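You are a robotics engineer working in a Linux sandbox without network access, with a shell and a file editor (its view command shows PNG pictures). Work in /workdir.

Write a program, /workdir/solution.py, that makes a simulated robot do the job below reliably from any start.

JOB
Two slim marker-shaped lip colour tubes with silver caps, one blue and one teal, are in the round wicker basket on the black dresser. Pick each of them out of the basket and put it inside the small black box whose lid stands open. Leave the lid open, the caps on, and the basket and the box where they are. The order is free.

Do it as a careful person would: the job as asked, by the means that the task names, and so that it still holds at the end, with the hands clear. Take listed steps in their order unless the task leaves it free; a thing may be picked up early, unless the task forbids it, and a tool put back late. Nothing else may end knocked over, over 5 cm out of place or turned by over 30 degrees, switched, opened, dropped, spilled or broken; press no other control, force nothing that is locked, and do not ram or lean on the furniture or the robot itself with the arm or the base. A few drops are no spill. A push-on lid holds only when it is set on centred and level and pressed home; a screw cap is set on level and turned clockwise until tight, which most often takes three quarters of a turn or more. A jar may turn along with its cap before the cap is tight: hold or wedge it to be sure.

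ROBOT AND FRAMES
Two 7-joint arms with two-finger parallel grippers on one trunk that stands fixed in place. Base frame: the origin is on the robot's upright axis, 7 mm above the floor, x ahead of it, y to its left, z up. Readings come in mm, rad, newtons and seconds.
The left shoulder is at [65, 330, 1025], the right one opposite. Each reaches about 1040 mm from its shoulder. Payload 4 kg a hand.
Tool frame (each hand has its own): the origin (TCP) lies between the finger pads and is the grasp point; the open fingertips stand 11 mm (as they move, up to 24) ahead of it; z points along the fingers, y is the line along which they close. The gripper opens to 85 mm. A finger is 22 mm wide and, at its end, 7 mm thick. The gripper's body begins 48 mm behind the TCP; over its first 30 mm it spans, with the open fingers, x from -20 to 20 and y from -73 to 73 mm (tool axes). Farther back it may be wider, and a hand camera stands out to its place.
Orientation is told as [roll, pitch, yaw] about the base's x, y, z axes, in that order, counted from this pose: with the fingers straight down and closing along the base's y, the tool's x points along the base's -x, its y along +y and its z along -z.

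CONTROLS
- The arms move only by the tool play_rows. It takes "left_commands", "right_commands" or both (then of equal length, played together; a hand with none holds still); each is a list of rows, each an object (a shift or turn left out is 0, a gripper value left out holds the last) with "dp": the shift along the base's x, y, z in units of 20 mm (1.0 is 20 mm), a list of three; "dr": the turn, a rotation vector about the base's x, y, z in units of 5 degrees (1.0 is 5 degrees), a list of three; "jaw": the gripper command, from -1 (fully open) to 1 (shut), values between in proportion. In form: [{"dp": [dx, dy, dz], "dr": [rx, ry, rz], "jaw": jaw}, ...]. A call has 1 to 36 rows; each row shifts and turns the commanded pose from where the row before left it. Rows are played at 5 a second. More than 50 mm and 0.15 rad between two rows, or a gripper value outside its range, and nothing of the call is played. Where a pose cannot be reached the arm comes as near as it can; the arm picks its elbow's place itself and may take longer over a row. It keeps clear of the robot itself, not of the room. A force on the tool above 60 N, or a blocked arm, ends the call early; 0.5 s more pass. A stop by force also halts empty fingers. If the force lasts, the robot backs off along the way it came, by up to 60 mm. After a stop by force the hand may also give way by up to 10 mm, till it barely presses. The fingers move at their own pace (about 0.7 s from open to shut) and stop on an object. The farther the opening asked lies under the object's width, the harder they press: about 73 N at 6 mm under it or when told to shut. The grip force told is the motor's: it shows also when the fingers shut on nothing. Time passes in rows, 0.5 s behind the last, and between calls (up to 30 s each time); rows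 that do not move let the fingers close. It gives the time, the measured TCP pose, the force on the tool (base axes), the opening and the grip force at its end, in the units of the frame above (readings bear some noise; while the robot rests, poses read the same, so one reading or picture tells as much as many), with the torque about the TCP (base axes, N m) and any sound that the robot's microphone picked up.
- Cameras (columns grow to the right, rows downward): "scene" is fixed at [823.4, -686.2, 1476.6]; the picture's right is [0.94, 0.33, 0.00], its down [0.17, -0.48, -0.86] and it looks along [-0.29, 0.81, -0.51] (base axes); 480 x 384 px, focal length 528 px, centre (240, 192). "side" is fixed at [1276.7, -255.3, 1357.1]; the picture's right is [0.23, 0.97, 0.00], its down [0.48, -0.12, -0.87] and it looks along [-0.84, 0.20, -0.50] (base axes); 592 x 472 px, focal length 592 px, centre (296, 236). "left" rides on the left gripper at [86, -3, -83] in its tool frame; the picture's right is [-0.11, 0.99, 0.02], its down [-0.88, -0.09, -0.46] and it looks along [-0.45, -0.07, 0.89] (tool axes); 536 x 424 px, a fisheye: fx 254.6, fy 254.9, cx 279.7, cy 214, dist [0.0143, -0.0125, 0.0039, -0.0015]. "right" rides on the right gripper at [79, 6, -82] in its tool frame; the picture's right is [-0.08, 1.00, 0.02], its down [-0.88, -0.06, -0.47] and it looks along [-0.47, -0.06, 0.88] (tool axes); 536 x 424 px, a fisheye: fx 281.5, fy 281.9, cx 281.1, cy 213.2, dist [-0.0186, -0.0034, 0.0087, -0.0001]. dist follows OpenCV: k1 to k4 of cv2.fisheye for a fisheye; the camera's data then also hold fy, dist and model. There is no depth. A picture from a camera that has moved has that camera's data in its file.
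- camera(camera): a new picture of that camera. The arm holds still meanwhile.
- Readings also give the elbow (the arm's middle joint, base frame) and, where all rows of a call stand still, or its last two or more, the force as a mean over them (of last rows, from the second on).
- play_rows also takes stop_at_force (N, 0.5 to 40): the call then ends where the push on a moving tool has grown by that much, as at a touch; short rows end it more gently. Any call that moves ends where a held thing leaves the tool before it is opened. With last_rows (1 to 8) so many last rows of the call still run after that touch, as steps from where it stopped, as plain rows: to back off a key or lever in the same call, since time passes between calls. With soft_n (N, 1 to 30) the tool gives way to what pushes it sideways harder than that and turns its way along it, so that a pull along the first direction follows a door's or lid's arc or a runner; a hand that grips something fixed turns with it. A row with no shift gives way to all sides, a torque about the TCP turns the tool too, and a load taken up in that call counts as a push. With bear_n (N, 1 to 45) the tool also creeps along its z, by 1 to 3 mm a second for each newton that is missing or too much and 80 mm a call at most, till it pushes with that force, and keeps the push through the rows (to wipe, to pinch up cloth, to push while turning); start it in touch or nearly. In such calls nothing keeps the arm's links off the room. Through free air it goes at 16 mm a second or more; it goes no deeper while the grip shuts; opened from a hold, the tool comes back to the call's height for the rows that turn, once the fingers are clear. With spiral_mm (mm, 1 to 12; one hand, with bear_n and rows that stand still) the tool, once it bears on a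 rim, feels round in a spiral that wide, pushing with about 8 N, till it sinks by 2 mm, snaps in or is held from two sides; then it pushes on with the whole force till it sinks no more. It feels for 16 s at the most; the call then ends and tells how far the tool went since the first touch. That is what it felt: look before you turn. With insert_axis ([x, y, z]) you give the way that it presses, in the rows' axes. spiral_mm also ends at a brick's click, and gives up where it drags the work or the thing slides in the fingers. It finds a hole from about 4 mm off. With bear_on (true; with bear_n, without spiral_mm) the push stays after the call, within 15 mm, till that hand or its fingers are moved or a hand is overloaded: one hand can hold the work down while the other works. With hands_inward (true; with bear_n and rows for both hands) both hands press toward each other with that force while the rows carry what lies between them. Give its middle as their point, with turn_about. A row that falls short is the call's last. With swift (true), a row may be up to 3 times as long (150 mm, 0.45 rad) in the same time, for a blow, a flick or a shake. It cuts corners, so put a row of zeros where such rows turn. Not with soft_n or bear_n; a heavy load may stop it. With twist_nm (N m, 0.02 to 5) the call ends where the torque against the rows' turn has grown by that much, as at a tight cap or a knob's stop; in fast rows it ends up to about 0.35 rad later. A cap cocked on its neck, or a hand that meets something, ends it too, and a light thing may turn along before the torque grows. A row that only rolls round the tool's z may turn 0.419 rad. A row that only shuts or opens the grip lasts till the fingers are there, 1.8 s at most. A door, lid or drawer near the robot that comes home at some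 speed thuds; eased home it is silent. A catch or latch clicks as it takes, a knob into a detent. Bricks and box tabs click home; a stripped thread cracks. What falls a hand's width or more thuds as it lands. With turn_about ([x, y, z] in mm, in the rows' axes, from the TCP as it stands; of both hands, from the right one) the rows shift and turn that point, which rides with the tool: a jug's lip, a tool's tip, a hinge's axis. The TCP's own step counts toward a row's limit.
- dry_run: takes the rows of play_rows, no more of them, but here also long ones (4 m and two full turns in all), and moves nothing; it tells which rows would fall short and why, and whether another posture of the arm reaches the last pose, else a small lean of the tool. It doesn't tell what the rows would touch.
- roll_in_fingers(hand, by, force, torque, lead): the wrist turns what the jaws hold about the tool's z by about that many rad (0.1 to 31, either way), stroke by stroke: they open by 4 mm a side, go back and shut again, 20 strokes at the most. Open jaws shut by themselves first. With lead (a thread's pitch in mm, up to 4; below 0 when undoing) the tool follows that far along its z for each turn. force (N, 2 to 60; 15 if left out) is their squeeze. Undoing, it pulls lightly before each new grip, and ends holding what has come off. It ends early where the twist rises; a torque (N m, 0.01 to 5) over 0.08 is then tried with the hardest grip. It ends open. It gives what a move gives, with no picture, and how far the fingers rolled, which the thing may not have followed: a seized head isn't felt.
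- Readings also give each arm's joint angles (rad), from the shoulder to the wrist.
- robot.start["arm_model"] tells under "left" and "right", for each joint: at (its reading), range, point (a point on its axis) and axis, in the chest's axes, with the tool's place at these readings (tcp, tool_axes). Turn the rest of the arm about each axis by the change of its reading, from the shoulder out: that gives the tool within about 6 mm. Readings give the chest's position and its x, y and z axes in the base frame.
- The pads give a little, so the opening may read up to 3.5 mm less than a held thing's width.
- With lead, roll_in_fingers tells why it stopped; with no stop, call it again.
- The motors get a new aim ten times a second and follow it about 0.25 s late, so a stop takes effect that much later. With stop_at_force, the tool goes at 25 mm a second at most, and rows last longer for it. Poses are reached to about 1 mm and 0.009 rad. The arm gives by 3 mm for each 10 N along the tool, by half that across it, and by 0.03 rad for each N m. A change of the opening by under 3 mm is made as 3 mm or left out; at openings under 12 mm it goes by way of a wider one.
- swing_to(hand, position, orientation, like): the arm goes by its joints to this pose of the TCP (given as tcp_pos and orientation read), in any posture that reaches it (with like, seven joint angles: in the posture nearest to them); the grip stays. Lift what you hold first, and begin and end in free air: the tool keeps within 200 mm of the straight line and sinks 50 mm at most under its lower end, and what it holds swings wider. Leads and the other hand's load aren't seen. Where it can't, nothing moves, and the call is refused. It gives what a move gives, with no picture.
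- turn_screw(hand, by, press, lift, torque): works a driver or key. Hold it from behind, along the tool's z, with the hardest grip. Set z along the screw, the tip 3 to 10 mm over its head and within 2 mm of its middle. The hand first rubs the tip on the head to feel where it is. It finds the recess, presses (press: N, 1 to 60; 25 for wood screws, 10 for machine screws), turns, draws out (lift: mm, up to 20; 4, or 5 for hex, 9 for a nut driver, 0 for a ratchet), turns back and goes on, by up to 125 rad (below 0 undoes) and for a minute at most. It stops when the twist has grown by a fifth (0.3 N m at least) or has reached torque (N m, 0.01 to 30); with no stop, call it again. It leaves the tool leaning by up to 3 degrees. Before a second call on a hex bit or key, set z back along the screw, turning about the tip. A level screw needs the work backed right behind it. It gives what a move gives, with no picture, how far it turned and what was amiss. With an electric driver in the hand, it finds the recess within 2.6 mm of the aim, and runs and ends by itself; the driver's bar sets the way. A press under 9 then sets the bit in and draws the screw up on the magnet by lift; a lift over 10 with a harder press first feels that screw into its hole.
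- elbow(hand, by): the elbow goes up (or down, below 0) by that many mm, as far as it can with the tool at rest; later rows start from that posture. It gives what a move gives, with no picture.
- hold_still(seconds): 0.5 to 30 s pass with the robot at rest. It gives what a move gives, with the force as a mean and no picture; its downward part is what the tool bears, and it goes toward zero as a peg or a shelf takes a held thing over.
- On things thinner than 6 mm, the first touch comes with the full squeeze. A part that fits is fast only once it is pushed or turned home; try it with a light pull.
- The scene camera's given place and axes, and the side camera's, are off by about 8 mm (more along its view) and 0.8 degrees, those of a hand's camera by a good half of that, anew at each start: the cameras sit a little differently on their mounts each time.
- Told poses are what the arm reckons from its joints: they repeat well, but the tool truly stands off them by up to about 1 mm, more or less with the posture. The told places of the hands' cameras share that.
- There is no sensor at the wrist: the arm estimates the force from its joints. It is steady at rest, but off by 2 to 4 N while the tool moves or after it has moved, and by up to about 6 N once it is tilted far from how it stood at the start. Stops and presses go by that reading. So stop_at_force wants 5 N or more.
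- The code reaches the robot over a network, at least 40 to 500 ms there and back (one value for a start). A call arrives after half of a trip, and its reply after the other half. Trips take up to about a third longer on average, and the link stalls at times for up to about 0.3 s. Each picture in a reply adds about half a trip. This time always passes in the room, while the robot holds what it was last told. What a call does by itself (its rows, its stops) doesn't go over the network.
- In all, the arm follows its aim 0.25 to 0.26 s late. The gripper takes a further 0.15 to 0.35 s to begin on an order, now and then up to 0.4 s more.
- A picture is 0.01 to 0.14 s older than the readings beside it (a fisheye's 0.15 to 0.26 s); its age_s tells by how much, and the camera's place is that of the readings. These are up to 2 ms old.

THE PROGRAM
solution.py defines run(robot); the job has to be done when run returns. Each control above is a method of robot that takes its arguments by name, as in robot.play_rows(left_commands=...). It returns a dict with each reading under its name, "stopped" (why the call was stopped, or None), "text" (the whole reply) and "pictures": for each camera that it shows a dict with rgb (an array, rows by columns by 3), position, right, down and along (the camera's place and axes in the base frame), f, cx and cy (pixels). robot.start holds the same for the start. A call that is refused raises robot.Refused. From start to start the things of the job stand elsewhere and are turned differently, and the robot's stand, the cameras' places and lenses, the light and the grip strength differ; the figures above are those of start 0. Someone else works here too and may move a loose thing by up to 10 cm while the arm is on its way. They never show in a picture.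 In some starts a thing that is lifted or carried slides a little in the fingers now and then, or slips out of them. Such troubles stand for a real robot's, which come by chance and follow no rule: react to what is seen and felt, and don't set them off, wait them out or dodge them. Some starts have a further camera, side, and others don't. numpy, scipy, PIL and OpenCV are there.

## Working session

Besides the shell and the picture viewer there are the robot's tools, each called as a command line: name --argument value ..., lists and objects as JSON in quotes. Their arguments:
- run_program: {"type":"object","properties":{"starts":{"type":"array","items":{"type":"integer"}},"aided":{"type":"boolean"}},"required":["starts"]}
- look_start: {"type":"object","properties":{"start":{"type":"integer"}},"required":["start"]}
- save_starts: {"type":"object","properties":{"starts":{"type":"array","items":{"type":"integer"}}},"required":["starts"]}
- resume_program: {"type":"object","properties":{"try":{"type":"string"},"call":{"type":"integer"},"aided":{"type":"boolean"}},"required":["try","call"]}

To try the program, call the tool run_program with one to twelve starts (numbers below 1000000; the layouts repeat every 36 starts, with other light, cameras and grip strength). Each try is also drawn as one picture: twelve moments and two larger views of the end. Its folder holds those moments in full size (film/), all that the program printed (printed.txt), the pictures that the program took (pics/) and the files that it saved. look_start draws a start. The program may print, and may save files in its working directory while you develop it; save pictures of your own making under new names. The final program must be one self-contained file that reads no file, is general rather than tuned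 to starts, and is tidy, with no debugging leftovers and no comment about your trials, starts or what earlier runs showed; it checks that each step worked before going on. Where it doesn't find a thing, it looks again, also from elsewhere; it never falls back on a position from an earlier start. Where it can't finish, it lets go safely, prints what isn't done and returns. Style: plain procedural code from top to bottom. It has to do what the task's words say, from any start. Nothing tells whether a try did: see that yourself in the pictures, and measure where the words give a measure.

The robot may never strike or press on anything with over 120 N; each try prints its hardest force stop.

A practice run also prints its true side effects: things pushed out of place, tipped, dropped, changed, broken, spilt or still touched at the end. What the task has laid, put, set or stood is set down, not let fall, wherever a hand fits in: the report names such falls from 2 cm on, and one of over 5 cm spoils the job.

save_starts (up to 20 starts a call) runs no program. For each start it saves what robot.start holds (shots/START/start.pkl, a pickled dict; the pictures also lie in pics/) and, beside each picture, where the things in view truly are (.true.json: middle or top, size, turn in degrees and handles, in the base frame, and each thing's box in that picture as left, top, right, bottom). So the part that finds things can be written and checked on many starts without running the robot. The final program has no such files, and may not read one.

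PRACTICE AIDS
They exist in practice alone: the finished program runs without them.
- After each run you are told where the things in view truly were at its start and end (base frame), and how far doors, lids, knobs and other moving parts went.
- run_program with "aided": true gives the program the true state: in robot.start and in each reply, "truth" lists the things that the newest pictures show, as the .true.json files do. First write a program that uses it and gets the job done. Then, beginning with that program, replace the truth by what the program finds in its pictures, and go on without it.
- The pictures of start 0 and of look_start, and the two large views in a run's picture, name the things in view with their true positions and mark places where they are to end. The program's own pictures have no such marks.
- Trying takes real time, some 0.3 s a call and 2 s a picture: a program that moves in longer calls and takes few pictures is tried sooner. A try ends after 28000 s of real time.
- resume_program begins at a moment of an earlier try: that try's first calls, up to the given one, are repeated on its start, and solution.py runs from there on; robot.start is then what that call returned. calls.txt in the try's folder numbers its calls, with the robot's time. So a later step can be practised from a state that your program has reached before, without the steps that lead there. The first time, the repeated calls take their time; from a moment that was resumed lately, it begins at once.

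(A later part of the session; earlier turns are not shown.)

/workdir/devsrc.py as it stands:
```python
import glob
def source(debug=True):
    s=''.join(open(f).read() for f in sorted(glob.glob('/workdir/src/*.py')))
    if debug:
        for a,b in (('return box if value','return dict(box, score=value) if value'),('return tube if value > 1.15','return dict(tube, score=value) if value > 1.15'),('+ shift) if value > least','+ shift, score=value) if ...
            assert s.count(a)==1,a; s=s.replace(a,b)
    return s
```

```bash
cd /workdir && cat src/g_motion.py src/h_job.py
```

```text
# ---------------------------------------------------------------- moving and looking

def note(rig, reading):
    rig.position = np.array(reading["right_tcp_pos"], float)
    rig.axes = Rotation.from_euler("xyz", reading["right_orientation"]).as_matrix() @ FINGERS_DOWN
    rig.opening, rig.squeeze = reading["right_opening"], reading["right_gripper_force"]
    rig.joints, rig.stopped = reading["right_joint angles"], reading.get("stopped")


def way_to(rig, position, axes):
    """The shift and the rotation vector that lead from the tool's pose to another."""
    return position - rig.position, np.degrees(Rotation.from_matrix(axes @ rig.axes.T).as_rotvec())


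def is_at(rig, position, axes, tolerance=4.0):
    shift, twist = way_to(rig, position, axes)
    return np.linalg.norm(shift) < tolerance and np.linalg.norm(twist) < tolerance / 2


def glide(rig, position, axes, step=30.0, **stops):
    """Moves the tool in a straight line, so many mm a row."""
    shift, twist = way_to(rig, position, axes)
    count = int(np.clip(np.ceil(max(np.linalg.norm(shift) / step, np.linalg.norm(twist) / 6)), 1, 34))
    row = {"dp": (shift / count / 20).tolist(), "dr": (twist / count / 5).tolist()}
    note(rig, rig.robot.play_rows(right_commands=[row] * count + [{"dp": [0, 0, 0]}] * 2, **stops))


def move(rig, position, axes, step=30.0, **stops):
    """Glides to a pose and makes sure that the tool got there."""
    glide(rig, position, axes, step, **stops)
    if not rig.stopped and not is_at(rig, position, axes, 1.8):
        glide(rig, position, axes, step, **stops)
    if not is_at(rig, position, axes):
        raise Trouble(rig.stopped or "the arm fell short of its aim")


def swing(rig, position, axes):
    """Goes by the joints to a pose with the elbow up, or else in a straight line."""
    angles = Rotation.from_matrix(axes @ FINGERS_DOWN).as_euler("xyz")
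    try:
        note(rig, rig.robot.swing_to(hand="right", position=position.tolist(), orientation=angles.tolist(),
                                     like=postures(position[None], axes[None])[0].tolist()))
    except rig.robot.Refused:
        glide(rig, position, axes)
    if rig.stopped:
        raise Trouble(rig.stopped)


def travel(rig, position, axes):
    """Goes through free air to a pose in short swings; if the wrist has to turn over, it does so higher up."""
    way = [within_reach(point, turned, point)
           for point, turned in zip(*poses_between((rig.position, rig.axes), (position, axes), 40))]
    steps = np.abs(np.diff(np.vstack([rig.joints, postures(*map(np.array, zip(*way)))]), axis=0)).max(1)
    if steps.max() < 1.6:
        progress = np.cumsum(steps + np.linalg.norm(position - rig.position) / len(way) / 400)
        for mark in np.linspace(0, progress[-1], int(progress[-1] / 0.8) + 2)[1:]:
            swing(rig, *way[np.abs(progress - mark).argmin()])
    else:
        up_and_back = 100 * UP - 60 * heading(azimuth_of(position))
        start, goal = rig.position + up_and_back, position + up_and_back
        glide(rig, *within_reach(start, rig.axes, start))
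        swing(rig, *within_reach(goal, axes, goal))
        swing(rig, position, axes)
    note(rig, rig.robot.hold_still(seconds=0.6))
    if not is_at(rig, position, axes):
        move(rig, position, axes)


def set_opening(rig, opening):
    note(rig, rig.robot.play_rows(right_commands=[{"jaw": 1 - 2 * opening / 85}]))


def is_holding(rig):
    return rig.opening < 2 * TUBE_RADIUS + 5 and (rig.squeeze > 1.5 or rig.opening > GRIP_OPENING + 1.4)


def grip(rig):
    """Shuts the fingers gently, and a little further if they feel a tube but hardly press on it."""
    set_opening(rig, GRIP_OPENING)
    if is_holding(rig) and rig.squeeze < 10:
        set_opening(rig, FIRM_OPENING)


def within_reach(position, axes, pivot):
    """The pose leaned back about a pivot just so far that the arm can reach it."""
    for angle in np.arange(0, 30, 0.5):
        lean = turn(heading(azimuth_of(pivot) - 90), angle)
        leaned = pivot + lean @ (position - pivot), lean @ axes
        if stretch(*leaned) < REACH:
            break
    return leaned


def photograph(rig):
    picture = rig.robot.camera(camera="right")["pictures"]["right"]
    return make_view(picture, (rig.position, rig.axes, rig.opening), rig.correction)


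def look_at(rig, target, angle, back, roll=0.0):
    """A picture of a place on the dresser from above, from so far back at an angle to the arm's direction."""
    angles, distance, tilt = grid(angle * np.linspace(0.4, 1, 7), back + np.arange(-60, 200, 10),
                                  np.arange(15, 63, 2.5)).T
    azimuth = azimuth_of(target) + angles
    axes = slanted(azimuth, tilt) @ turn(UP, roll)
    positions = target - distance[:, None] * heading(azimuth) + (VIEW_HEIGHT + 0.5 * abs(roll)) * UP
    sight = np.einsum("ki,kij->kj", target + 45 * UP - positions, axes) - CAMERA_IN_TOOL
    off_centre = np.degrees(np.arccos(unit(sight) @ unit(np.array([-0.42, 0, 0.9]))))
    span = stretch(positions, axes)
    costs = np.abs(angles - angle) + np.abs(distance - back) / 8 + off_centre ** 2 / 30
    best = np.argmin(costs + 5 * np.abs(span - np.clip(span, 340, REACH - 10)))
    travel(rig, *within_reach(positions[best], axes[best], positions[best]))
    return photograph(rig)


# ---------------------------------------------------------------- finding the things

def withdraw_left_hand(robot):
    """Draws the idle hand back from the fan and then aside, out of the right arm's way."""
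    x, y, _ = robot.start["left_tcp_pos"]
    for shift in (np.array([min(210 - x, 0), 0, 0]), np.array([0, max(220 - y, 0), 0])):
        count = int(np.ceil(np.linalg.norm(shift) / 30))
        if count:
            robot.play_rows(left_commands=[{"dp": (shift / count / 20).tolist()}] * count)


def survey(rig):
    """Wide views of the room, from the hand and from the fixed cameras."""
    views = []
    for azimuth in (-20.0, 45.0):
        travel(rig, SURVEY_POSITION, slanted(azimuth, 52.0))
        views.append(photograph(rig))
    for name in ("scene", "side"):
        if name in rig.robot.start["pictures"]:
            views.append(make_view(rig.robot.camera(camera=name)["pictures"][name]))
    return views


def view_basket(rig, place, shift=0.0):
    return [look_at(rig, place, angle + shift, back) for angle, back in ((48, 140), (12, 45), (-22, 130))]


def view_box(rig, place):
    return [look_at(rig, place, angle, back) for angle, back in ((-25, 90), (35, 60))]


def find_basket(rig, wide, level):
    """The basket's middle and a view of it from above."""
    for place in best_places(lambda centres: rough_basket_score(wide, centres), 3):
        view = look_at(rig, place, 15, 60)
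        basket = fit_basket([view], place, level)
        if basket is not None:
            return basket, view
    raise Trouble("the basket was not found")


def find_box(rig, wide, basket):
    """A view from above that shows the box, and the box's rough place."""
    near = lambda centres: ramp(-np.linalg.norm(centres - basket, axis=1), -600, -350)
    beside = basket + 240 * heading(azimuth_of(basket) - 75)
    for attempt in range(4):
        places = best_places(lambda centres: rough_box_score(wide, centres) * near(centres), 2)
        place = (places[0], beside, places[0], places[1])[attempt]
        wide = wide + [look_at(rig, place, 35, 30)]
        box = fit_box(wide[-1:], place, DRESSER_NOMINAL + np.arange(-18, 19, 6), 200)
        if box is not None:
            return np.r_[box["pose"][:2], DRESSER_NOMINAL], wide[-1]
    raise Trouble("the box was not found")


def measure_scene(rig):
    """Finds the basket and the box, calibrates the hand camera on them and measures the box."""
    for _ in range(3):
        wide = survey(rig)
        try:
            basket, above_basket = find_basket(rig, wide, DRESSER_NOMINAL)
            place, above_box = find_box(rig, wide + [above_basket], basket)
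        except Trouble as trouble:
            print(trouble, "- looking again")
            continue
        views = [above_box] + [look_at(rig, place, *how) for how in ((0, 60, -50), (0, 60, 50), (-20, 40))]
        basket_views = view_basket(rig, basket)
        rig.correction = calibrate(views + basket_views)
        box = fit_box(views, place, DRESSER_NOMINAL + np.arange(-25, 26, 5), 130)
        if box is not None:
            level = box["pose"][2]
            return SimpleNamespace(box=box, basket=np.r_[basket[:2], level], level=level, tubes={},
                                   failures=dict.fromkeys(COLOURS, 0), in_vain=[]), basket_views
    raise Trouble("the basket and the box were not both found")


def measure_tubes(scene, views, place):
    """Looks for the tubes whose places aren't known; a fallen one is fitted again with the other as an obstacle."""
    missing = [colour for colour in COLOURS if colour not in scene.tubes]
    for colour in missing:
        tube = fit_tube(scene, views, colour, place)
        if tube is not None:
            scene.tubes[colour] = tube
    for colour in missing:
        if colour in scene.tubes and not is_upright(scene.tubes[colour]):
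            scene.tubes[colour] = fit_tube(scene, views, colour, place) or scene.tubes[colour]


def find_tubes(rig, scene, views, shift):
    """Measures the tubes that aren't in the box: first in the basket, then all along the way to the box."""
    for colour in still_to_do(scene):
        scene.tubes.pop(colour, None)
    box = scene.box["pose"][:3]
    between = (scene.basket + box) / 2
    behind = between + 110 * heading(azimuth_of(box) + 20)
    for place, angle in ((None, shift), (between, 0), (None, 24), (box, -15), (behind, 10), (2 * box - between, 0)):
        views = views or view_basket(rig, scene.basket if place is None else place, angle)
        if place is None:
            basket = fit_basket(views[1:2], scene.basket, scene.level)
            place = scene.basket = scene.basket if basket is None else basket
        measure_tubes(scene, views, place)
        if len(scene.tubes) == len(COLOURS):
            return
        views = None


def remeasure_box(scene, views):
    """Tells whether the box has been moved; if so, takes over its new place, with the tubes that are in it."""
    old = scene.box["pose"]
    box = fit_box(views, old[:3], [scene.level], 190, [old])
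    if box is None:
        return False
    shift, swivel = box["pose"][:3] - old[:3], (box["pose"][3] - old[3] + 90) % 180 - 90
    if np.linalg.norm(shift) < 4 and abs(swivel) < 4:
        return False
    change = turn(UP, swivel)
    for tube in scene.tubes.values():
        if is_in_box(scene, tube):
            tube.update(foot=old[:3] + shift + change @ (tube["foot"] - old[:3]), axis=change @ tube["axis"])
    scene.box["pose"] = old + np.r_[shift, swivel]
    return True


def inspect_box(rig, scene):
    """Measures the box anew, and checks that the tubes put into it are there."""
    placed_tubes = [colour for colour in COLOURS if colour not in still_to_do(scene)]
    views = view_box(rig, scene.box["pose"][:3])
    remeasure_box(scene, views)
    for colour in placed_tubes:
        tube = follow_tube(views, colour, scene.tubes.pop(colour), 0.4)
        if tube is not None:
            scene.tubes[colour] = tube
    measure_tubes(scene, views, scene.box["pose"][:3])


# ---------------------------------------------------------------- taking and setting down

def pick(rig, scene, colour, hold, opening, position, axes):
    """Grips a tube as planned; returns how it lies in the hand."""
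    ready = position - STAND_OFF * axes[:, 2]
    travel(rig, *within_reach(np.r_[ready[:2], scene.level + VIEW_HEIGHT], axes, ready + 60 * UP))
    set_opening(rig, opening)
    move(rig, *within_reach(ready, axes, ready), 10, stop_at_force=16)
    least = 0.2 - 0.08 * scene.failures[colour]
    tube = follow_tube([photograph(rig)], colour, scene.tubes[colour], least)
    if tube is None:
        raise Trouble(f"the {colour} tube is no longer where it was")
    shift = tube["foot"] - scene.tubes[colour]["foot"]
    position = position + shift - (shift @ tube["axis"]) * tube["axis"]
    on_ground = position[2] < scene.level + 36
    move(rig, position + 6 * on_ground * UP, axes, 10, stop_at_force=14)
    if follow_tube([photograph(rig)], colour, tube, least - 0.07) is None:
        raise Trouble(f"the {colour} tube is not between the fingers")
    if on_ground:
        glide(rig, position - 7 * UP, axes, 2, stop_at_force=7)
        if rig.stopped:
            glide(rig, rig.position + 3 * UP, rig.axes)
    grip(rig)
    if not is_holding(rig):
        set_opening(rig, opening)
        raise Trouble(f"the fingers missed the {colour} tube")
    del scene.tubes[colour]
    return dict(hold, foot=(tube["foot"] - rig.position) @ rig.axes * (1, 0, 1))


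def carry_to(rig, hold, position, axes, height):
    """Brings the tool with the held tube to a height over a pose."""
    position = np.r_[position[:2], height]
    position, axes = within_reach(position, axes, position + axes @ hold["foot"])
    if np.linalg.norm(way_to(rig, position, axes)[1]) > 70:
        travel(rig, position, axes)
    else:
        move(rig, position, axes, 22)
    if not is_holding(rig):
        raise Trouble("the tube slipped out of the fingers")


def carrying_height(scene, hold, stations):
    """The height of the tool at which the hand and the tube clear everything on a way over these poses."""
    legs = [poses_between(start, goal, 12) for start, goal in zip(stations, stations[1:])]
    positions, axes = [np.concatenate(part) for part in zip(*legs)]
    points = np.vstack(hand_parts(2 * TUBE_RADIUS) + [along_tube(hold)])
    for height in scene.level + np.arange(VIEW_HEIGHT, 300, 6):
        positions[:, 2] = height
        if clearance(scene, points, positions, axes, scene.tubes.values()).min() > 36:
            break
    return height


def box_seems_moved(view, box):
    """Whether a view that should show the box's rim or latch in their places fails to."""
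    origin, axes = box_frame(box["pose"])
    rim = origin + ring(1, 0, 40).clip(-0.7, 0.7) / 0.7 * (BOX_X, BOX_Y, 0) @ axes.T + BOX_HEIGHT * UP
    in_view = np.isfinite(sample(view, "light", rim)).mean()
    rim_seen = climb(lambda poses: rim_score([view], poses), box["pose"], (1, 1, 0, 1), 3, 36)[1]
    latch = origin + lid_points(box["lid"], grid((-5, 0, 5), [LID_LENGTH], (0, 3, 6))) @ axes.T
    latch = sample(view, "gold", latch)
    if rim_seen > 0.3 * min(in_view / 0.75, 1) + 0.05 or (latch > 0.5).sum() >= 2:
        return False
    return in_view > 0.4 or np.isfinite(latch).all()


def lookout(scene):
    """A tool pose on the way from the basket at which the camera sees the box past the held tube."""
    point = scene.box["pose"][:3] + 130 * unit(scene.basket - scene.box["pose"][:3])
    return point, slanted(azimuth_of(point) - 15, 35.0)


def lower(rig, hold, position, axes):
    """Lowers the tube until it is felt to stand; tells whether it got down to the floor."""
    spot = position + axes @ hold["foot"]
    height = lambda: (rig.position + rig.axes @ hold["foot"] - spot)[2]
    glide(rig, *within_reach(position + 14 * UP, axes, spot + 14 * UP), 8, stop_at_force=9)
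    for force in (5, 9):
        if is_holding(rig) and 4 < height() < 30:
            glide(rig, position - 7 * UP, axes, 2.5, stop_at_force=force)
    if not is_holding(rig):
        raise Trouble("the tube slipped out of the fingers")
    return height() < 15


def set_down(rig, scene, colour, hold):
    """Carries the held tube to the box, sets it on the floor there and lets it go."""
    for attempt in range(5):
        _, position, axes = best_place(scene, colour, [hold], [0])
        stations = [(rig.position, rig.axes), lookout(scene)]
        high = carrying_height(scene, hold, stations + [(position, axes)])
        for station in stations:
            carry_to(rig, hold, *station, high)
        if remeasure_box(scene, [photograph(rig)]):
            continue
        for height in (high, position[2] + BOX_HEIGHT + 18):
            carry_to(rig, hold, position, axes, height)
            doubt = box_seems_moved(photograph(rig), scene.box) and attempt < 2
            if doubt:
                break
        if doubt:
            continue
        if lower(rig, hold, position, axes):
            set_opening(rig, NARROW_OPENING)
            scene.tubes[colour] = {"foot": position + axes @ hold["foot"], "axis": axes @ hold["axis"]}
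            return
        scene.in_vain.append(position)
    raise Trouble(f"the {colour} tube could not be lowered into the box")


def put_back(rig, scene, hold, position, axes):
    """Sets the held tube down where it was taken, or else straight below, and lets it go."""
    stations = [(rig.position, rig.axes), (position, axes)]
    high = carrying_height(scene, hold, stations)
    try:
        for station in stations:
            carry_to(rig, hold, *station, high)
    except Trouble:
        position, axes = np.r_[rig.position[:2], position[2]], rig.axes
    glide(rig, position - 5 * UP, axes, 8, stop_at_force=8)
    set_opening(rig, NARROW_OPENING)


def transfer(rig, scene, colour):
    """Moves one tube into the box."""
    hold, opening, position, axes = plan_grasp(scene, colour)
    try:
        hold = pick(rig, scene, colour, hold, opening, position, axes)
    except Trouble:
        scene.in_vain.append(position)
        raise
    source = rig.position, rig.axes
    try:
        set_down(rig, scene, colour, hold)
    finally:
        if is_holding(rig):
            put_back(rig, scene, hold, *source)


def rise(rig, level):
    """Lifts the hand straight up until it is clear of everything, and opens it."""
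    for lift in (45, 250):
        height = min(rig.position[2] + lift, level + VIEW_HEIGHT)
        if height > rig.position[2] + 5:
            position = np.r_[rig.position[:2], height]
            glide(rig, *within_reach(position, rig.axes, position), 12 if lift < 50 else 30)
    set_opening(rig, 85)


def do_job(rig):
    """Moves the tubes one by one until both are seen in the box; returns those that aren't."""
    scene, views = measure_scene(rig)
    for _ in range(10):
        find_tubes(rig, scene, views, 8 * (sum(scene.failures.values()) % 3))
        views = None
        ready = {c: scene.tubes[c] for c in still_to_do(scene) if c in scene.tubes}
        if not ready:
            break
        colour = min(ready, key=lambda c: (scene.failures[c] // 2, not is_upright(ready[c]),
                                           np.linalg.norm(ready[c]["foot"] - SHOULDER)))
        try:
            transfer(rig, scene, colour)
        except Trouble as trouble:
            print(f"Moving the {colour} tube failed: {trouble}")
            scene.failures[colour] += 1
        rise(rig, scene.level)
        inspect_box(rig, scene)
        if not still_to_do(scene):
            break
    return still_to_do(scene)


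def run(robot):
    rig = SimpleNamespace(robot=robot, correction=np.zeros(6))
    note(rig, robot.start)
    withdraw_left_hand(robot)
    left_over = COLOURS
    for _ in range(2):
        try:
            left_over = do_job(rig)
        except (Trouble, robot.Refused) as trouble:
            print(f"The work was broken off: {trouble}")
            rise(rig, DRESSER_NOMINAL)
        if not left_over:
            print("Done: both tubes are inside the box.")
            return
    for colour in left_over:
        print(f"Not done: the {colour} tube was not seen inside the box.")
```

```bash
cd /workdir && ls runs/014_start1033 runs/014_start1033/film | head -60; for s in 1008 1009 1010 1011 1033 1041; do echo "== $s"; cat runs/014_start$s/printed.txt; done
```

```text
runs/014_start1033:
calls.txt
film
film.png
pics
printed.txt
solution.py

runs/014_start1033/film:
00_0s.png
01_30s.png
02_53s.png
03_77s.png
04_108s.png
05_140s.png
06_165s.png
07_207s.png
08_266s.png
09_331s.png
10_420s.png
11_505s.png
== 1008
Moving the blue tube failed: stopped in row 6 (right hand): the held thing left the tool; the commanded pose is now the measured one
Done: both tubes are inside the box.
== 1009
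Moving the teal tube failed: stopped in row 7 (right hand): the held thing left the tool; the commanded pose is now the measured one
Done: both tubes are inside the box.
== 1010
Moving the blue tube failed: the blue tube could not be lowered into the box
Done: both tubes are inside the box.
== 1011
Moving the teal tube failed: the tube slipped out of the fingers
Moving the teal tube failed: stopped in row 5 (right hand): the held thing left the tool; the commanded pose is now the measured one
Moving the teal tube failed: stopped in row 5 (right hand): the held thing left the tool; the commanded pose is now the measured one
Moving the teal tube failed: the arm fell short of its aim
Done: both tubes are inside the box.
== 1033
Moving the teal tube failed: stopped in row 5 (right hand): the held thing left the tool; the commanded pose is now the measured one
Moving the teal tube failed: stopped in row 5 (right hand): the held thing left the tool; the commanded pose is now the measured one
Moving the teal tube failed: the tube slipped out of the fingers
Moving the teal tube failed: stopped in row 5 (right hand): the held thing left the tool; the commanded pose is now the measured one
Done: both tubes are inside the box.
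== 1041
Moving the blue tube failed: stopped in row 5 (right hand): the held thing left the tool; the commanded pose is now the measured one
Moving the teal tube failed: the tube slipped out of the fingers
Moving the teal tube failed: stopped in row 6 (right hand): the held thing left the tool; the commanded pose is now the measured one
Done: both tubes are inside the box.
```

```bash
cd /workdir && cat src/f_plan.py; cat hooks.py; cat make.py; cat lg.sh; cat t18.py
```

```text
# ---------------------------------------------------------------- planning grasps and places

def block_distance(x, y, z, low, high):
    """Signed distance to a block, from separate coordinates."""
    over = [np.maximum(a - v, v - b) for v, a, b in zip((x, y, z), low, high)]
    outside = np.sqrt(sum(np.maximum(o, 0) ** 2 for o in over))
    return outside + np.minimum(np.maximum(np.maximum(over[0], over[1]), over[2]), 0)


def tube_distance(points, tube):
    offset = points - tube["foot"]
    along = offset @ tube["axis"]
    across = np.sqrt(np.maximum((offset ** 2).sum(-1) - along ** 2, 0))
    return block_distance(across, along, 0, (-TUBE_RADIUS, 0, -99), (TUBE_RADIUS, TUBE_LENGTH, 99))


def box_distance(points, box):
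    origin, axes = box_frame(box["pose"])
    x, y, z = np.moveaxis(((points - origin) @ axes).astype(np.float32), -1, 0)
    outer = block_distance(x, y, z, (-BOX_X, -BOX_Y, 0), (BOX_X, BOX_Y, BOX_HEIGHT))
    hollow = np.maximum(np.maximum(np.abs(x) - BOX_X, np.abs(y) - BOX_Y) + BOX_WALL, BOX_FLOOR - z)
    cos, sin = heading(box["lid"])[:2].tolist()
    y, z = y - BOX_Y, z - BOX_HEIGHT
    lid = block_distance(x, z * sin - y * cos, y * sin + z * cos, (-BOX_X, 0, 0), (BOX_X, LID_LENGTH, LID_DEPTH))
    return np.minimum(np.maximum(outer, -hollow), lid)


def basket_distance(points, basket):
    """The distance to the dresser and to the basket, which counts as solid under its flare but may be brushed."""
    x, y, height = np.moveaxis((points - basket).astype(np.float32), -1, 0)
    radius, flare = np.hypot(x, y), BASKET_RIM - BASKET_FOOT
    inward = (flare * height - BASKET_HEIGHT * (radius - BASKET_FOOT)) / np.hypot(flare, BASKET_HEIGHT)
    to_rim = np.hypot(radius - BASKET_RIM, height - BASKET_HEIGHT)
    wall = np.where(height > BASKET_HEIGHT, to_rim, np.maximum(inward, radius - BASKET_RIM)) - 4
    return np.minimum(np.maximum(wall, wall / 4), np.where(radius < BASKET_RIM, height - BASKET_FLOOR, height))


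def placed(points, positions, axes):
    return positions[:, None] + points @ np.swapaxes(axes, 1, 2)


def clearance(scene, points, positions, axes, tubes):
    """For rows of tool poses, the gap between points of the tool and the things on the dresser."""
    gaps = [np.zeros(0)]
    for k in range(0, len(positions), 400):
        cloud = placed(points, positions[k:k + 400], axes[k:k + 400])
        distances = [box_distance(cloud, scene.box), basket_distance(cloud, scene.basket)]
        gaps.append(np.min([d.min(1) for d in distances + [tube_distance(cloud, t) for t in tubes]], 0))
    return np.concatenate(gaps)


def hand_cloud(opening):
    """Points of the whole hand, and of the room that the fingers sweep as they shut."""
    return np.vstack(hand_parts(opening) + hand_parts(10.0)[:4])


def gap_cost(gap):
    return np.where(gap > -2, 10 * np.exp(-np.maximum(gap, -2) / 4), np.inf)


def repeat_cost(scene, positions):
    """High near the tool positions that have been aimed at in vain."""
    distances = np.linalg.norm(positions[:, None] - np.reshape(scene.in_vain, (-1, 3)), axis=2)
    return 20 * ramp(-distances, -25, 0).sum(1)


def pose_cost(scene, positions, axes):
    """How awkward tool poses are; the wrist keeps away from the side where the fan stands."""
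    span, joints = stretch(positions, axes), np.abs(postures(positions, axes))
    easy = slanted(azimuth_of(positions.T), 40.0)
    twist = np.degrees(np.arccos(np.clip(((easy * axes).sum((1, 2)) - 1) / 2, -1, 1)))
    leftward = (positions - HAND_LENGTH * axes[:, :, 2] - SHOULDER) @ heading(azimuth_of(scene.basket) + 90)
    cost = 0.6 * ramp(span, REACH - 30, REACH) + 0.5 * (twist / 60) ** 2 + ramp(leftward, 50, 120)
    possible = (span < REACH) & (span > 300) & (leftward < 120) & (joints[:, 5] < 1.95) & (joints[:, 6] < 2.85)
    return np.where(possible & (axes[:, 2, 2] < -0.05), cost, np.inf)


def make_hold(slant, depth, room=20.0):
    """A tube in the tool frame, at an angle to the fingers.

    The pads reach down to depth below the tube's top, and by no more than room past its axis.
    """
    axis = slanted(0.0, slant).T @ UP
    forward = unit(UP - axis[2] * axis)
    corners = np.array([[-11, 0, 23.4], [11, 0, 23.4]])
    overlap = min(room, max(9, 20 * abs(axis[2]) + 1))
    foot = ((corners @ forward).max() - overlap) * forward + ((corners @ axis).min() + depth - TUBE_LENGTH) * axis
    return {"foot": foot, "axis": axis, "slant": slant, "cost": ((34 - depth) / 12) ** 2 + (5 / overlap) ** 4}


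def along_tube(tube, start=0.0):
    return tube["foot"] + np.linspace(start, TUBE_LENGTH, 14)[:, None] * tube["axis"]


def best_pick(scene, tube, hold, opening, others):
    """The cost, position and axes of the best way to take a tube in a given hold."""
    lean = Rotation.align_vectors([tube["axis"]], [UP])[0].as_matrix()
    axes = lean @ slanted(np.arange(0, 360, 6.0 if is_upright(tube) else 3.0), hold["slant"])
    positions = tube["foot"] - axes @ hold["foot"]
    costs = pose_cost(scene, positions, axes) + hold["cost"]
    pads, hand = np.vstack(hand_parts(opening)[:2]), hand_cloud(opening)
    gaps = np.where(np.isfinite(costs), np.inf, -np.inf)
    for points in [pads] + [hand - d * UP for d in (0, 18, 36, STAND_OFF)]:
        ok = np.isfinite(gap_cost(gaps))
        gaps[ok] = np.minimum(gaps[ok], clearance(scene, points, positions[ok], axes[ok], others))
    costs += gap_cost(gaps)
    k = costs.argmin()
    return costs[k], positions[k], axes[k]


def box_spots(scene):
    """Places for a tube's foot on the box's floor, each with its cost."""
    local = grid((-35, -30, -24, 0, 24, 30, 35), (-27, -22, -16, 0, 16), [BOX_FLOOR])
    gaps = (np.array([BOX_X, BOX_Y]) - BOX_WALL - TUBE_RADIUS - np.abs(local[:, :2])).min(1)
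    return in_box_frame(scene.box["pose"][None], local)[0], gap_cost(gaps)


def place_options(scene, hold, lean, others):
    """All ways to set a held tube into the box, upright or leaning on its rim: cost, spot, position, axes."""
    spots, spot_costs = box_spots(scene)
    number, veer = grid(np.arange(len(spots)), np.arange(-90, 91, 6)).T
    number, side, tilt = number.astype(int), np.sign(hold["slant"]), abs(hold["slant"]) - lean
    azimuth = azimuth_of(spots.mean(0)) + veer + 90 * (1 - side)
    axes = slanted(azimuth, side * tilt)
    feet = spots[number] + TUBE_RADIUS * np.sin(np.radians(lean)) * UP
    positions = feet - axes @ hold["foot"]
    low_over_dresser = 12 * ramp(tilt, 60, 85) * ramp(np.abs(veer), 20, 70)
    costs = pose_cost(scene, positions, axes) + spot_costs[number] + low_over_dresser
    if lean:
        shaft, further = along_tube(hold, 25), slanted(azimuth, side * (tilt - 14))
        free = clearance(scene, shaft, positions, axes, []) - TUBE_RADIUS
        caught = clearance(scene, shaft, feet - further @ hold["foot"], further, []) < TUBE_RADIUS
        costs += gap_cost(2 * free) + np.where(caught, 4, 12)
    ok = np.isfinite(costs)
    for tube in others:
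        gaps = tube_distance(placed(along_tube(hold), positions[ok], axes[ok]), tube).min(1) - TUBE_RADIUS
        costs[ok] += gap_cost(gaps / 2)
    ok = np.isfinite(costs)
    costs[ok] += gap_cost(clearance(scene, hand_cloud(NARROW_OPENING), positions[ok], axes[ok], others))
    ok = np.isfinite(costs)
    return costs[ok], number[ok], positions[ok], axes[ok]


def cost_for_next(scene):
    """For each spot in the box, how much harder it gets to place one more tube once that spot is taken."""
    spots, _ = box_spots(scene)
    holds = [make_hold(slant, depth) for slant in np.arange(21, 61, 6.0) for depth in (26, 19)]
    options = [place_options(scene, hold, 0, []) for hold in holds]
    costs = np.concatenate([option[0] + hold["cost"] for option, hold in zip(options, holds)])
    _, number, positions, axes = [np.concatenate(part) for part in zip(*options)]
    order = np.argsort(costs)
    keep = np.concatenate([order[number[order] == k][:12] for k in range(len(spots))])
    cloud = placed(hand_cloud(NARROW_OPENING), positions[keep], axes[keep])
    result = []
    for spot in spots:
        hand_gap = tube_distance(cloud, {"foot": spot, "axis": UP}).min(1)
        tube_gap = np.linalg.norm(spots[number[keep]] - spot, axis=1) - 2 * TUBE_RADIUS
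        result.append(np.min(costs[keep] + gap_cost(hand_gap) + gap_cost(tube_gap / 2), initial=40))
    return np.array(result) - min(result)


def best_place(scene, colour, holds, extra):
    """The number of the best hold, each with its extra cost, and the tool pose that sets the tube down."""
    others = other_tubes(scene, colour)
    following = cost_for_next(scene) if len(still_to_do(scene)) > 1 else np.zeros(len(box_spots(scene)[0]))
    best = (np.inf,)
    for lean, (k, hold) in itertools.product((0, 25, 40, 55, 68), enumerate(holds)):
        if extra[k] + (4 if lean else 0) < best[0] and abs(hold["slant"]) > lean:
            costs, number, positions, axes = place_options(scene, hold, lean, others)
            costs += following[number] + repeat_cost(scene, positions) + extra[k]
            if costs.min(initial=np.inf) < best[0]:
                best = costs.min(), k, positions[costs.argmin()], axes[costs.argmin()]
    if not np.isfinite(best[0]):
        raise Trouble(f"the hand finds no way to bring the {colour} tube into the box")
    return best[1:]


def plan_grasp(scene, colour):
    """The hold, the opening and the tool pose for taking a tube so that it can be set down afterwards."""
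    tube, others = scene.tubes[colour], other_tubes(scene, colour)
    if is_upright(tube):
        opening, ways = WIDE_OPENING, grid(np.arange(21, 61, 3), (34, 26, 19))
    else:
        opening, ways = NARROW_OPENING, grid(np.arange(-129, 130, 6), (58, 46, 34, 26, 19), (4, 6.5, 20))
    holds = [make_hold(*way) for way in ways]
    picks = [best_pick(scene, tube, hold, opening, others) for hold in holds]
    costs = np.array([cost + repeat_cost(scene, position[None])[0] for cost, position, _ in picks])
    usable = [k for k in np.argsort(costs)[:60] if np.isfinite(costs[k])]
    k = usable[best_place(scene, colour, [holds[k] for k in usable], costs[usable])[0]]
    return holds[k], opening, *picks[k][1:]


def is_upright(tube):
    return tube["axis"][2] > 0.99


def other_tubes(scene, colour):
    return [tube for name, tube in scene.tubes.items() if name != colour]


def is_in_box(scene, tube):
    origin, axes = box_frame(scene.box["pose"])
    foot, middle = (tube["foot"] + np.outer((0, TUBE_LENGTH / 2), tube["axis"]) - origin) @ axes
    return bool(np.all(np.abs([foot[:2], middle[:2]]) < (BOX_X - BOX_WALL, BOX_Y - BOX_WALL))
                and middle[2] < BOX_HEIGHT + 8)


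def still_to_do(scene):
    return [c for c in COLOURS if c not in scene.tubes or not is_in_box(scene, scene.tubes[c])]




# ---- development hooks
import pickle as _pickle, time as _time, traceback as _tb, sys as _sys
_LOG = []; _TXT = []; _T = {}
def _f(x):
    if isinstance(x, dict): return '{' + ' '.join(f'{k}={_f(v)}' for k, v in x.items() if k != 'rgb') + '}'
    if isinstance(x, np.ndarray) and x.shape == (3, 3):
        z = x[:, 2]; return f'<az{np.degrees(np.arctan2(z[1], z[0])):.0f} t{np.degrees(np.arccos(-z[2])):.0f}>'
    if isinstance(x, (list, tuple, np.ndarray)): return '[' + ' '.join(_f(v) for v in x) + ']'
    if isinstance(x, (float, np.floating)): return f'{x:.2f}' if abs(x) < 3 else f'{x:.1f}'
    return str(x)
class _Proxy:
    def __init__(s, r): s.r = r; s.start = r.start; s.Refused = r.Refused; s.last = r.start; s.n = 0
    def __getattr__(s, name):
        def call(**kw):
            who = '/'.join(f.name for f in _tb.extract_stack()[-7:-1] if f.name not in ('w', 'run', '<listcomp>', '<module>', 'do_job'))
            try: r = getattr(s.r, name)(**kw)
            except s.Refused as e: _TXT.append(f'REFUSED {name} {who} {e}'); raise
            s.n += 1
            if name == 'camera':
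                p = dict(r['pictures'][kw['camera']]); p['rgb'] = cv2.imencode('.png', p['rgb'])[1]
                R = Rotation.from_euler('xyz', s.last['right_orientation']).as_matrix() @ FINGERS_DOWN
                tr = [t for t in r.get('truth', []) if t['name'] in ('lip gloss', 'lip gloss cap', 'wicker basket', 'bangle box', 'bangle box lid')]
                _LOG.append(dict(n=s.n, tag=who, cam=kw['camera'], pic=p, pose=(np.array(s.last['right_tcp_pos']), R), opening=s.last['right_opening'], truth=tr))
                _TXT.append(f'{s.n} PIC#{len(_LOG) - 1} {kw["camera"]} {who} ' + ' '.join(f"{t['name'][-5:]}{_f([int(v) for v in t.get('centre', t.get('top'))])}t{t.get('tilt')}" for t in tr if t['name'] in ('lip gloss', 'bangle box', 'wicker basket')))
            else:
                s.last = r; R = Rotation.from_euler('xyz', r['right_orientation']).as_matrix() @ FINGERS_DOWN
                _TXT.append(f'{s.n} {r["time_s"]:.0f}s {name} {who} {_f(r["right_tcp_pos"])}{_f(R)} o{r["right_opening"]} g{r["right_gripper_force"]} F{_f(r["right_wrist_force"])} q{_f(r["right_joint angles"])} {(r["stopped"] or "")[:90]}')
            return r
        return call
def _wrap(name):
    fn = globals()[name]
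    def w(*a, **k):
        t = _time.time(); r = fn(*a, **k)
        _TXT.append(f'   = {name} {" ".join(x for x in a if isinstance(x, str))} {_f(r)} ({_time.time() - t:.1f}s)')
        _RES.append((name, len(_LOG), [x for x in a if isinstance(x, str)], _pickle.loads(_pickle.dumps(r))))
        return r
    globals()[name] = w
_RES = []
for _n in _HOOKED: _wrap(_n)
_run = run
def run(robot):
    try: _run(_Proxy(robot))
    except Exception: print(_tb.format_exc()[-600:]); _TXT.append(_tb.format_exc())
    finally:
        _pickle.dump(_LOG, open('log.pkl', 'wb')); _pickle.dump(_RES, open('res.pkl', 'wb')); open('log.txt', 'w').write('\n'.join(_TXT) + '\n')
import glob,sys
from devsrc import source; s=source('final' not in sys.argv)
if 'final' not in sys.argv:
    s+="\n_HOOKED=['calibrate','fit_box','fit_basket','fit_tube','plan_grasp','best_place','follow_tube','box_seems_moved','remeasure_box']\n"+open('/workdir/hooks.py').read()
if 'drop' in sys.argv: s+=open('/workdir/drop.py').read()
open('/workdir/solution.py','w').write(s); compile(s,'s','exec')
#!/bin/bash
# lg.sh RUN from to : compact log
awk -v a=$2 -v b=$3 '{ if ($1+0>0) n=$1+0; if (n>=a && n<=b) print }' runs/$1/log.txt | grep -v hold_still | sed -E 's/ q\[[^]]*\]//; s/e box\[[^]]*\]t(None|0)//g; s/asket\[[^]]*\]t0//; s/(measure_scene|transfer|set_down|find_tubes|inspect_box|view_box|view_basket|look_at)\///g; s/play_rows //; s/right //; s/\/photograph//; s/ +/ /g' | cut -c1-200
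from dev import *
import sys
def held(l):
    p,A=l['pose']; T=lambda n:[(np.array(t['centre'])-p)@A for t in l['truth'] if t['name']==n]
    C=[c for c in T('lip gloss cap') if np.linalg.norm(c)<45 and abs(c[1])<5]
    if not C: return None
    G=[g for g in T('lip gloss') if 42<np.linalg.norm(g-C[0])<48 and abs(g[1])<6]
    return C[0],(G[0] if G else None)
if __name__=='__main__':
  for d in sorted(glob.glob(f'runs/{sys.argv[1]}')):
    L=pickle.load(open(d+'/log.pkl','rb')); o=d[5:]; ref=None; m=0
    for k,l in enumerate(L+[{'opening':85}]):
        if not(12<l['opening']<23):
            if ref is not None: o+=f' |{m:.1f}'
            ref=None; m=0; continue
        h=held(l)
        if h is None: o+=' ?'; continue
        if ref is None: ref=h
        e=max(np.linalg.norm(h[0]-ref[0]),np.linalg.norm(h[1]-ref[1]) if h[1] is not None and ref[1] is not None else 0); m=max(m,e)
        if e>2.6: o+=f' {k}:{(h[0]-ref[0]).round()}{(h[1]-ref[1]).round() if h[1] is not None and ref[1] is not None else ""}'
    print(o)
```

View /workdir/runs/014_start1033/film.png

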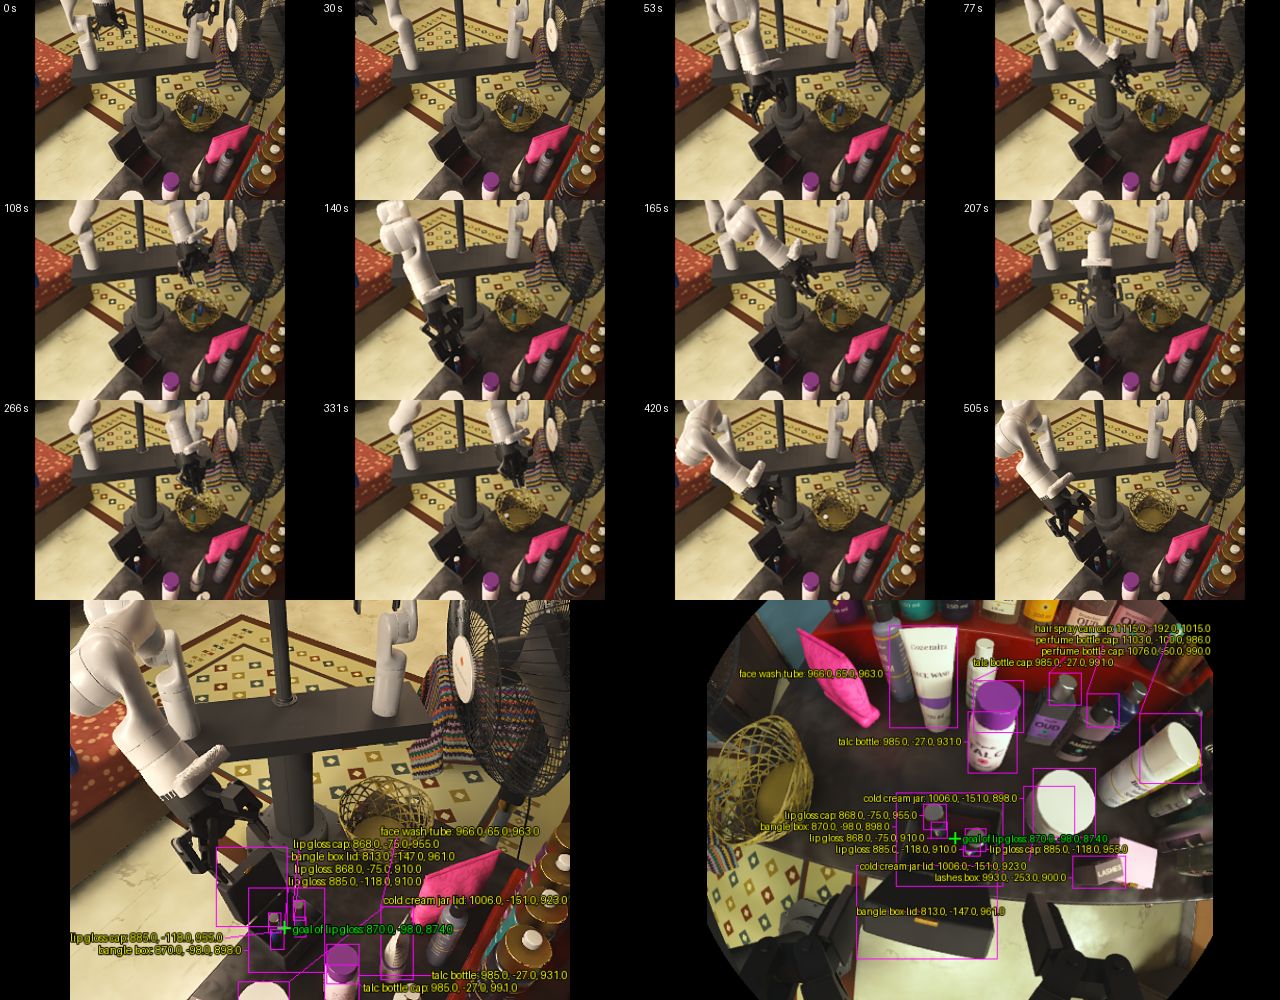

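```bash
cd /workdir && grep -n "left the tool" -B6 -A2 runs/014_start1033/calls.txt | cut -c1-220 | head -70
```

```text
(no output)
```

```bash
cd /workdir && head -5 runs/014_start1033/calls.txt | cut -c1-250; grep -n "GRIP_OPENING\|FIRM_OPENING\|TUBE_\(RADIUS\|LENGTH\)" src/a_geometry.py; cat src/a_geometry.py; python3 make.py && md5sum solution.py
```

```text
1 2.0 s play_rows
2 2.8 s play_rows
3 4.5 s play_rows
4 14.7 s swing_to
5 16.9 s swing_to
26:TUBE_RADIUS, TUBE_LENGTH, BODY_LENGTH = 9.0, 98.0, 64.0
35:WIDE_OPENING, NARROW_OPENING, GRIP_OPENING, FIRM_OPENING = 40.0, 29.0, 15.0, 12.0
"""Moves the two lip colour tubes from the wicker basket into the open black box.

The right arm does the work. Each tube is taken near its top with a slanted hand and is
set on the floor of the box, upright where the arm can manage that and else leaning.
Lengths are in mm and angles in degrees.
"""
import functools
import itertools
from types import SimpleNamespace

import cv2
import numpy as np
from scipy import ndimage
from scipy.spatial.transform import Rotation

# The robot
SHOULDER = np.array([60.0, -330.0, 1025.0])
UPPER_ARM, FOREARM, HAND_LENGTH = 420.8, 314.3, 309.6
REACH = 728.0
FINGERS_DOWN = np.diag([-1.0, 1.0, -1.0])
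CAMERA_IN_TOOL = np.array([79.0, 0.0, -82.0])
UP = np.array([0.0, 0.0, 1.0])

# The things; heights count from the dresser's top
DRESSER_NOMINAL = 870.0
TUBE_RADIUS, TUBE_LENGTH, BODY_LENGTH = 9.0, 98.0, 64.0
BOX_X, BOX_Y, BOX_HEIGHT, BOX_WALL, BOX_FLOOR = 52.5, 44.0, 55.0, 4.0, 4.0
LID_LENGTH, LID_DEPTH = 90.0, 33.0
BASKET_FOOT, BASKET_RIM, BASKET_HEIGHT, BASKET_FLOOR = 57.0, 91.0, 95.0, 5.0
COLOURS = ("blue", "teal")

# The way of working
SURVEY_POSITION = np.array([400.0, -400.0, 1200.0])
VIEW_HEIGHT, STAND_OFF = 205.0, 55.0
WIDE_OPENING, NARROW_OPENING, GRIP_OPENING, FIRM_OPENING = 40.0, 29.0, 15.0, 12.0


class Trouble(Exception):
    """A step could not be done."""


# ---------------------------------------------------------------- geometry

def unit(v):
    return v / np.maximum(np.linalg.norm(v, axis=-1, keepdims=True), 1e-9)


def heading(azimuth):
    a = np.radians(azimuth)
    return np.stack([np.cos(a), np.sin(a), np.zeros_like(a)], -1)


def turn(axis, angle):
    """Rotation matrices about the given axes by the given angles."""
    vectors = np.asarray(axis) * np.radians(angle)[..., None]
    return Rotation.from_rotvec(vectors.reshape(-1, 3)).as_matrix().reshape(vectors.shape + (3,))


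def azimuth_of(point):
    """The direction in which a point lies from the shoulder."""
    return np.degrees(np.arctan2(point[1] - SHOULDER[1], point[0] - SHOULDER[0]))


def slanted(azimuth, tilt):
    """Tool axes with the fingers leaning from straight down toward an azimuth, camera on top."""
    return turn(UP, azimuth + 180.0) @ turn((0, 1, 0), tilt) @ FINGERS_DOWN


def stretch(position, axes):
    """The distance from shoulder to wrist for a tool pose."""
    return np.linalg.norm(position - HAND_LENGTH * axes[..., 2] - SHOULDER, axis=-1)


def postures(positions, axes):
    """Joint angles (rad) for rows of tool poses, with the elbow straight above the line to the wrist."""
    x, y, z = (positions - HAND_LENGTH * axes[:, :, 2] - SHOULDER).T
    span = np.clip(stretch(positions, axes), 200, REACH)
    bend = np.arccos((span ** 2 - UPPER_ARM ** 2 - FOREARM ** 2) / (2 * UPPER_ARM * FOREARM))
    lean = np.arctan2(np.hypot(x, y), z) - np.arctan2(FOREARM * np.sin(bend), UPPER_ARM + FOREARM * np.cos(bend))
    pan = np.arctan2(y, x)
    forearm = Rotation.from_euler("ZY", np.c_[pan, lean + bend]).as_matrix()
    w = np.moveaxis(np.swapaxes(forearm, 1, 2) @ axes * (-1, -1, 1), 0, 2)
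    side = np.where(w[0, 2] < 0, -1.0, 1.0)
    return np.c_[pan, lean, np.zeros_like(lean), bend, -np.arctan2(side * w[1, 2], side * w[0, 2]),
                 side * np.arccos(np.clip(w[2, 2], -1, 1)), -np.arctan2(side * w[2, 1], -side * w[2, 0])]


def poses_between(start, goal, count):
    """Evenly spaced tool poses on the straight way from one pose to another, without the first."""
    parts = np.linspace(0, 1, count + 1)[1:, None]
    twist = Rotation.from_matrix(goal[1] @ start[1].T).as_rotvec()
    return start[0] + parts * (goal[0] - start[0]), Rotation.from_rotvec(parts * twist).as_matrix() @ start[1]


def grid(*ranges):
    return np.stack(np.meshgrid(*ranges, indexing="ij"), -1).reshape(-1, len(ranges)).astype(float)


def block_points(x, y, z, step=9.0):
    """Points on the faces of a block."""
    sides = [np.linspace(a, b, int(np.ceil((b - a) / step)) + 1) for a, b in (x, y, z)]
    points = grid(*sides)
    return points[((points == points.min(0)) | (points == points.max(0))).any(1)]


@functools.cache
def hand_parts(opening):
    """The gripper as convex clouds of points in the tool frame; the two pads come first."""
    half = opening / 2
    tip = 24 - 13 * (opening / 85) ** 2
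    pad = block_points((-11, 11), (half, half + 7), (tip - 36, tip), 7.5)
    pad[:, 1] += (pad[:, 1] - half) * np.clip((tip - pad[:, 2]) / 20, 0, 1)
    knuckle = block_points((-19, 19), (half, half + 13), (-60, tip - 38), 13)
    link = np.array([[x, y, z] for x in (-14, 0, 14) for y, z in
                     np.linspace((half + 30, tip - 44), (59 + opening / 5, -68), 6)]
                    + [[x, half, tip - 38] for x in (-14, 14)])
    wrist = np.array([np.interp(back, (100, 140, 230, 280, 340, 385), (40, 45, 45, 70, 70, 25)) * heading(a) - back * UP
                      for a in range(0, 360, 20) for back in range(100, 390, 22)])
    fingers = [part * (1, side, 1) for part in (pad, knuckle, link) for side in (1, -1)]
    return fingers + [block_points((-20, 20), (-42, 42), (-100, -48), 21),
                      block_points((-52, -30), (-15, 15), (-119, -82), 11),
                      block_points((65, 98), (-15, 15), (-111, -80), 17),
                      block_points((40, 80), (-48, 48), (-163, -142), 24), wrist]


def climb(score, start, spread, rounds=14, count=120):
    """Maximises a function of rows of parameters by sampling in a shrinking cloud."""
    rng = np.random.default_rng(0)
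    best, spread = np.array(start, float), np.array(spread, float)
    for _ in range(rounds):
        trials = np.vstack([best, best + spread * rng.standard_normal((count, len(best)))])
        top = trials[np.argsort(-score(trials))[:count // 12]]
        best = max((top[0], top.mean(0)), key=lambda x: score(x[None])[0])
        spread = 0.45 * spread + 0.55 * np.sqrt(((top - best) ** 2).mean(0))
    return best, score(best[None])[0]


a1bc2a7e947a4b34467ebb013c0c9783  solution.py
```

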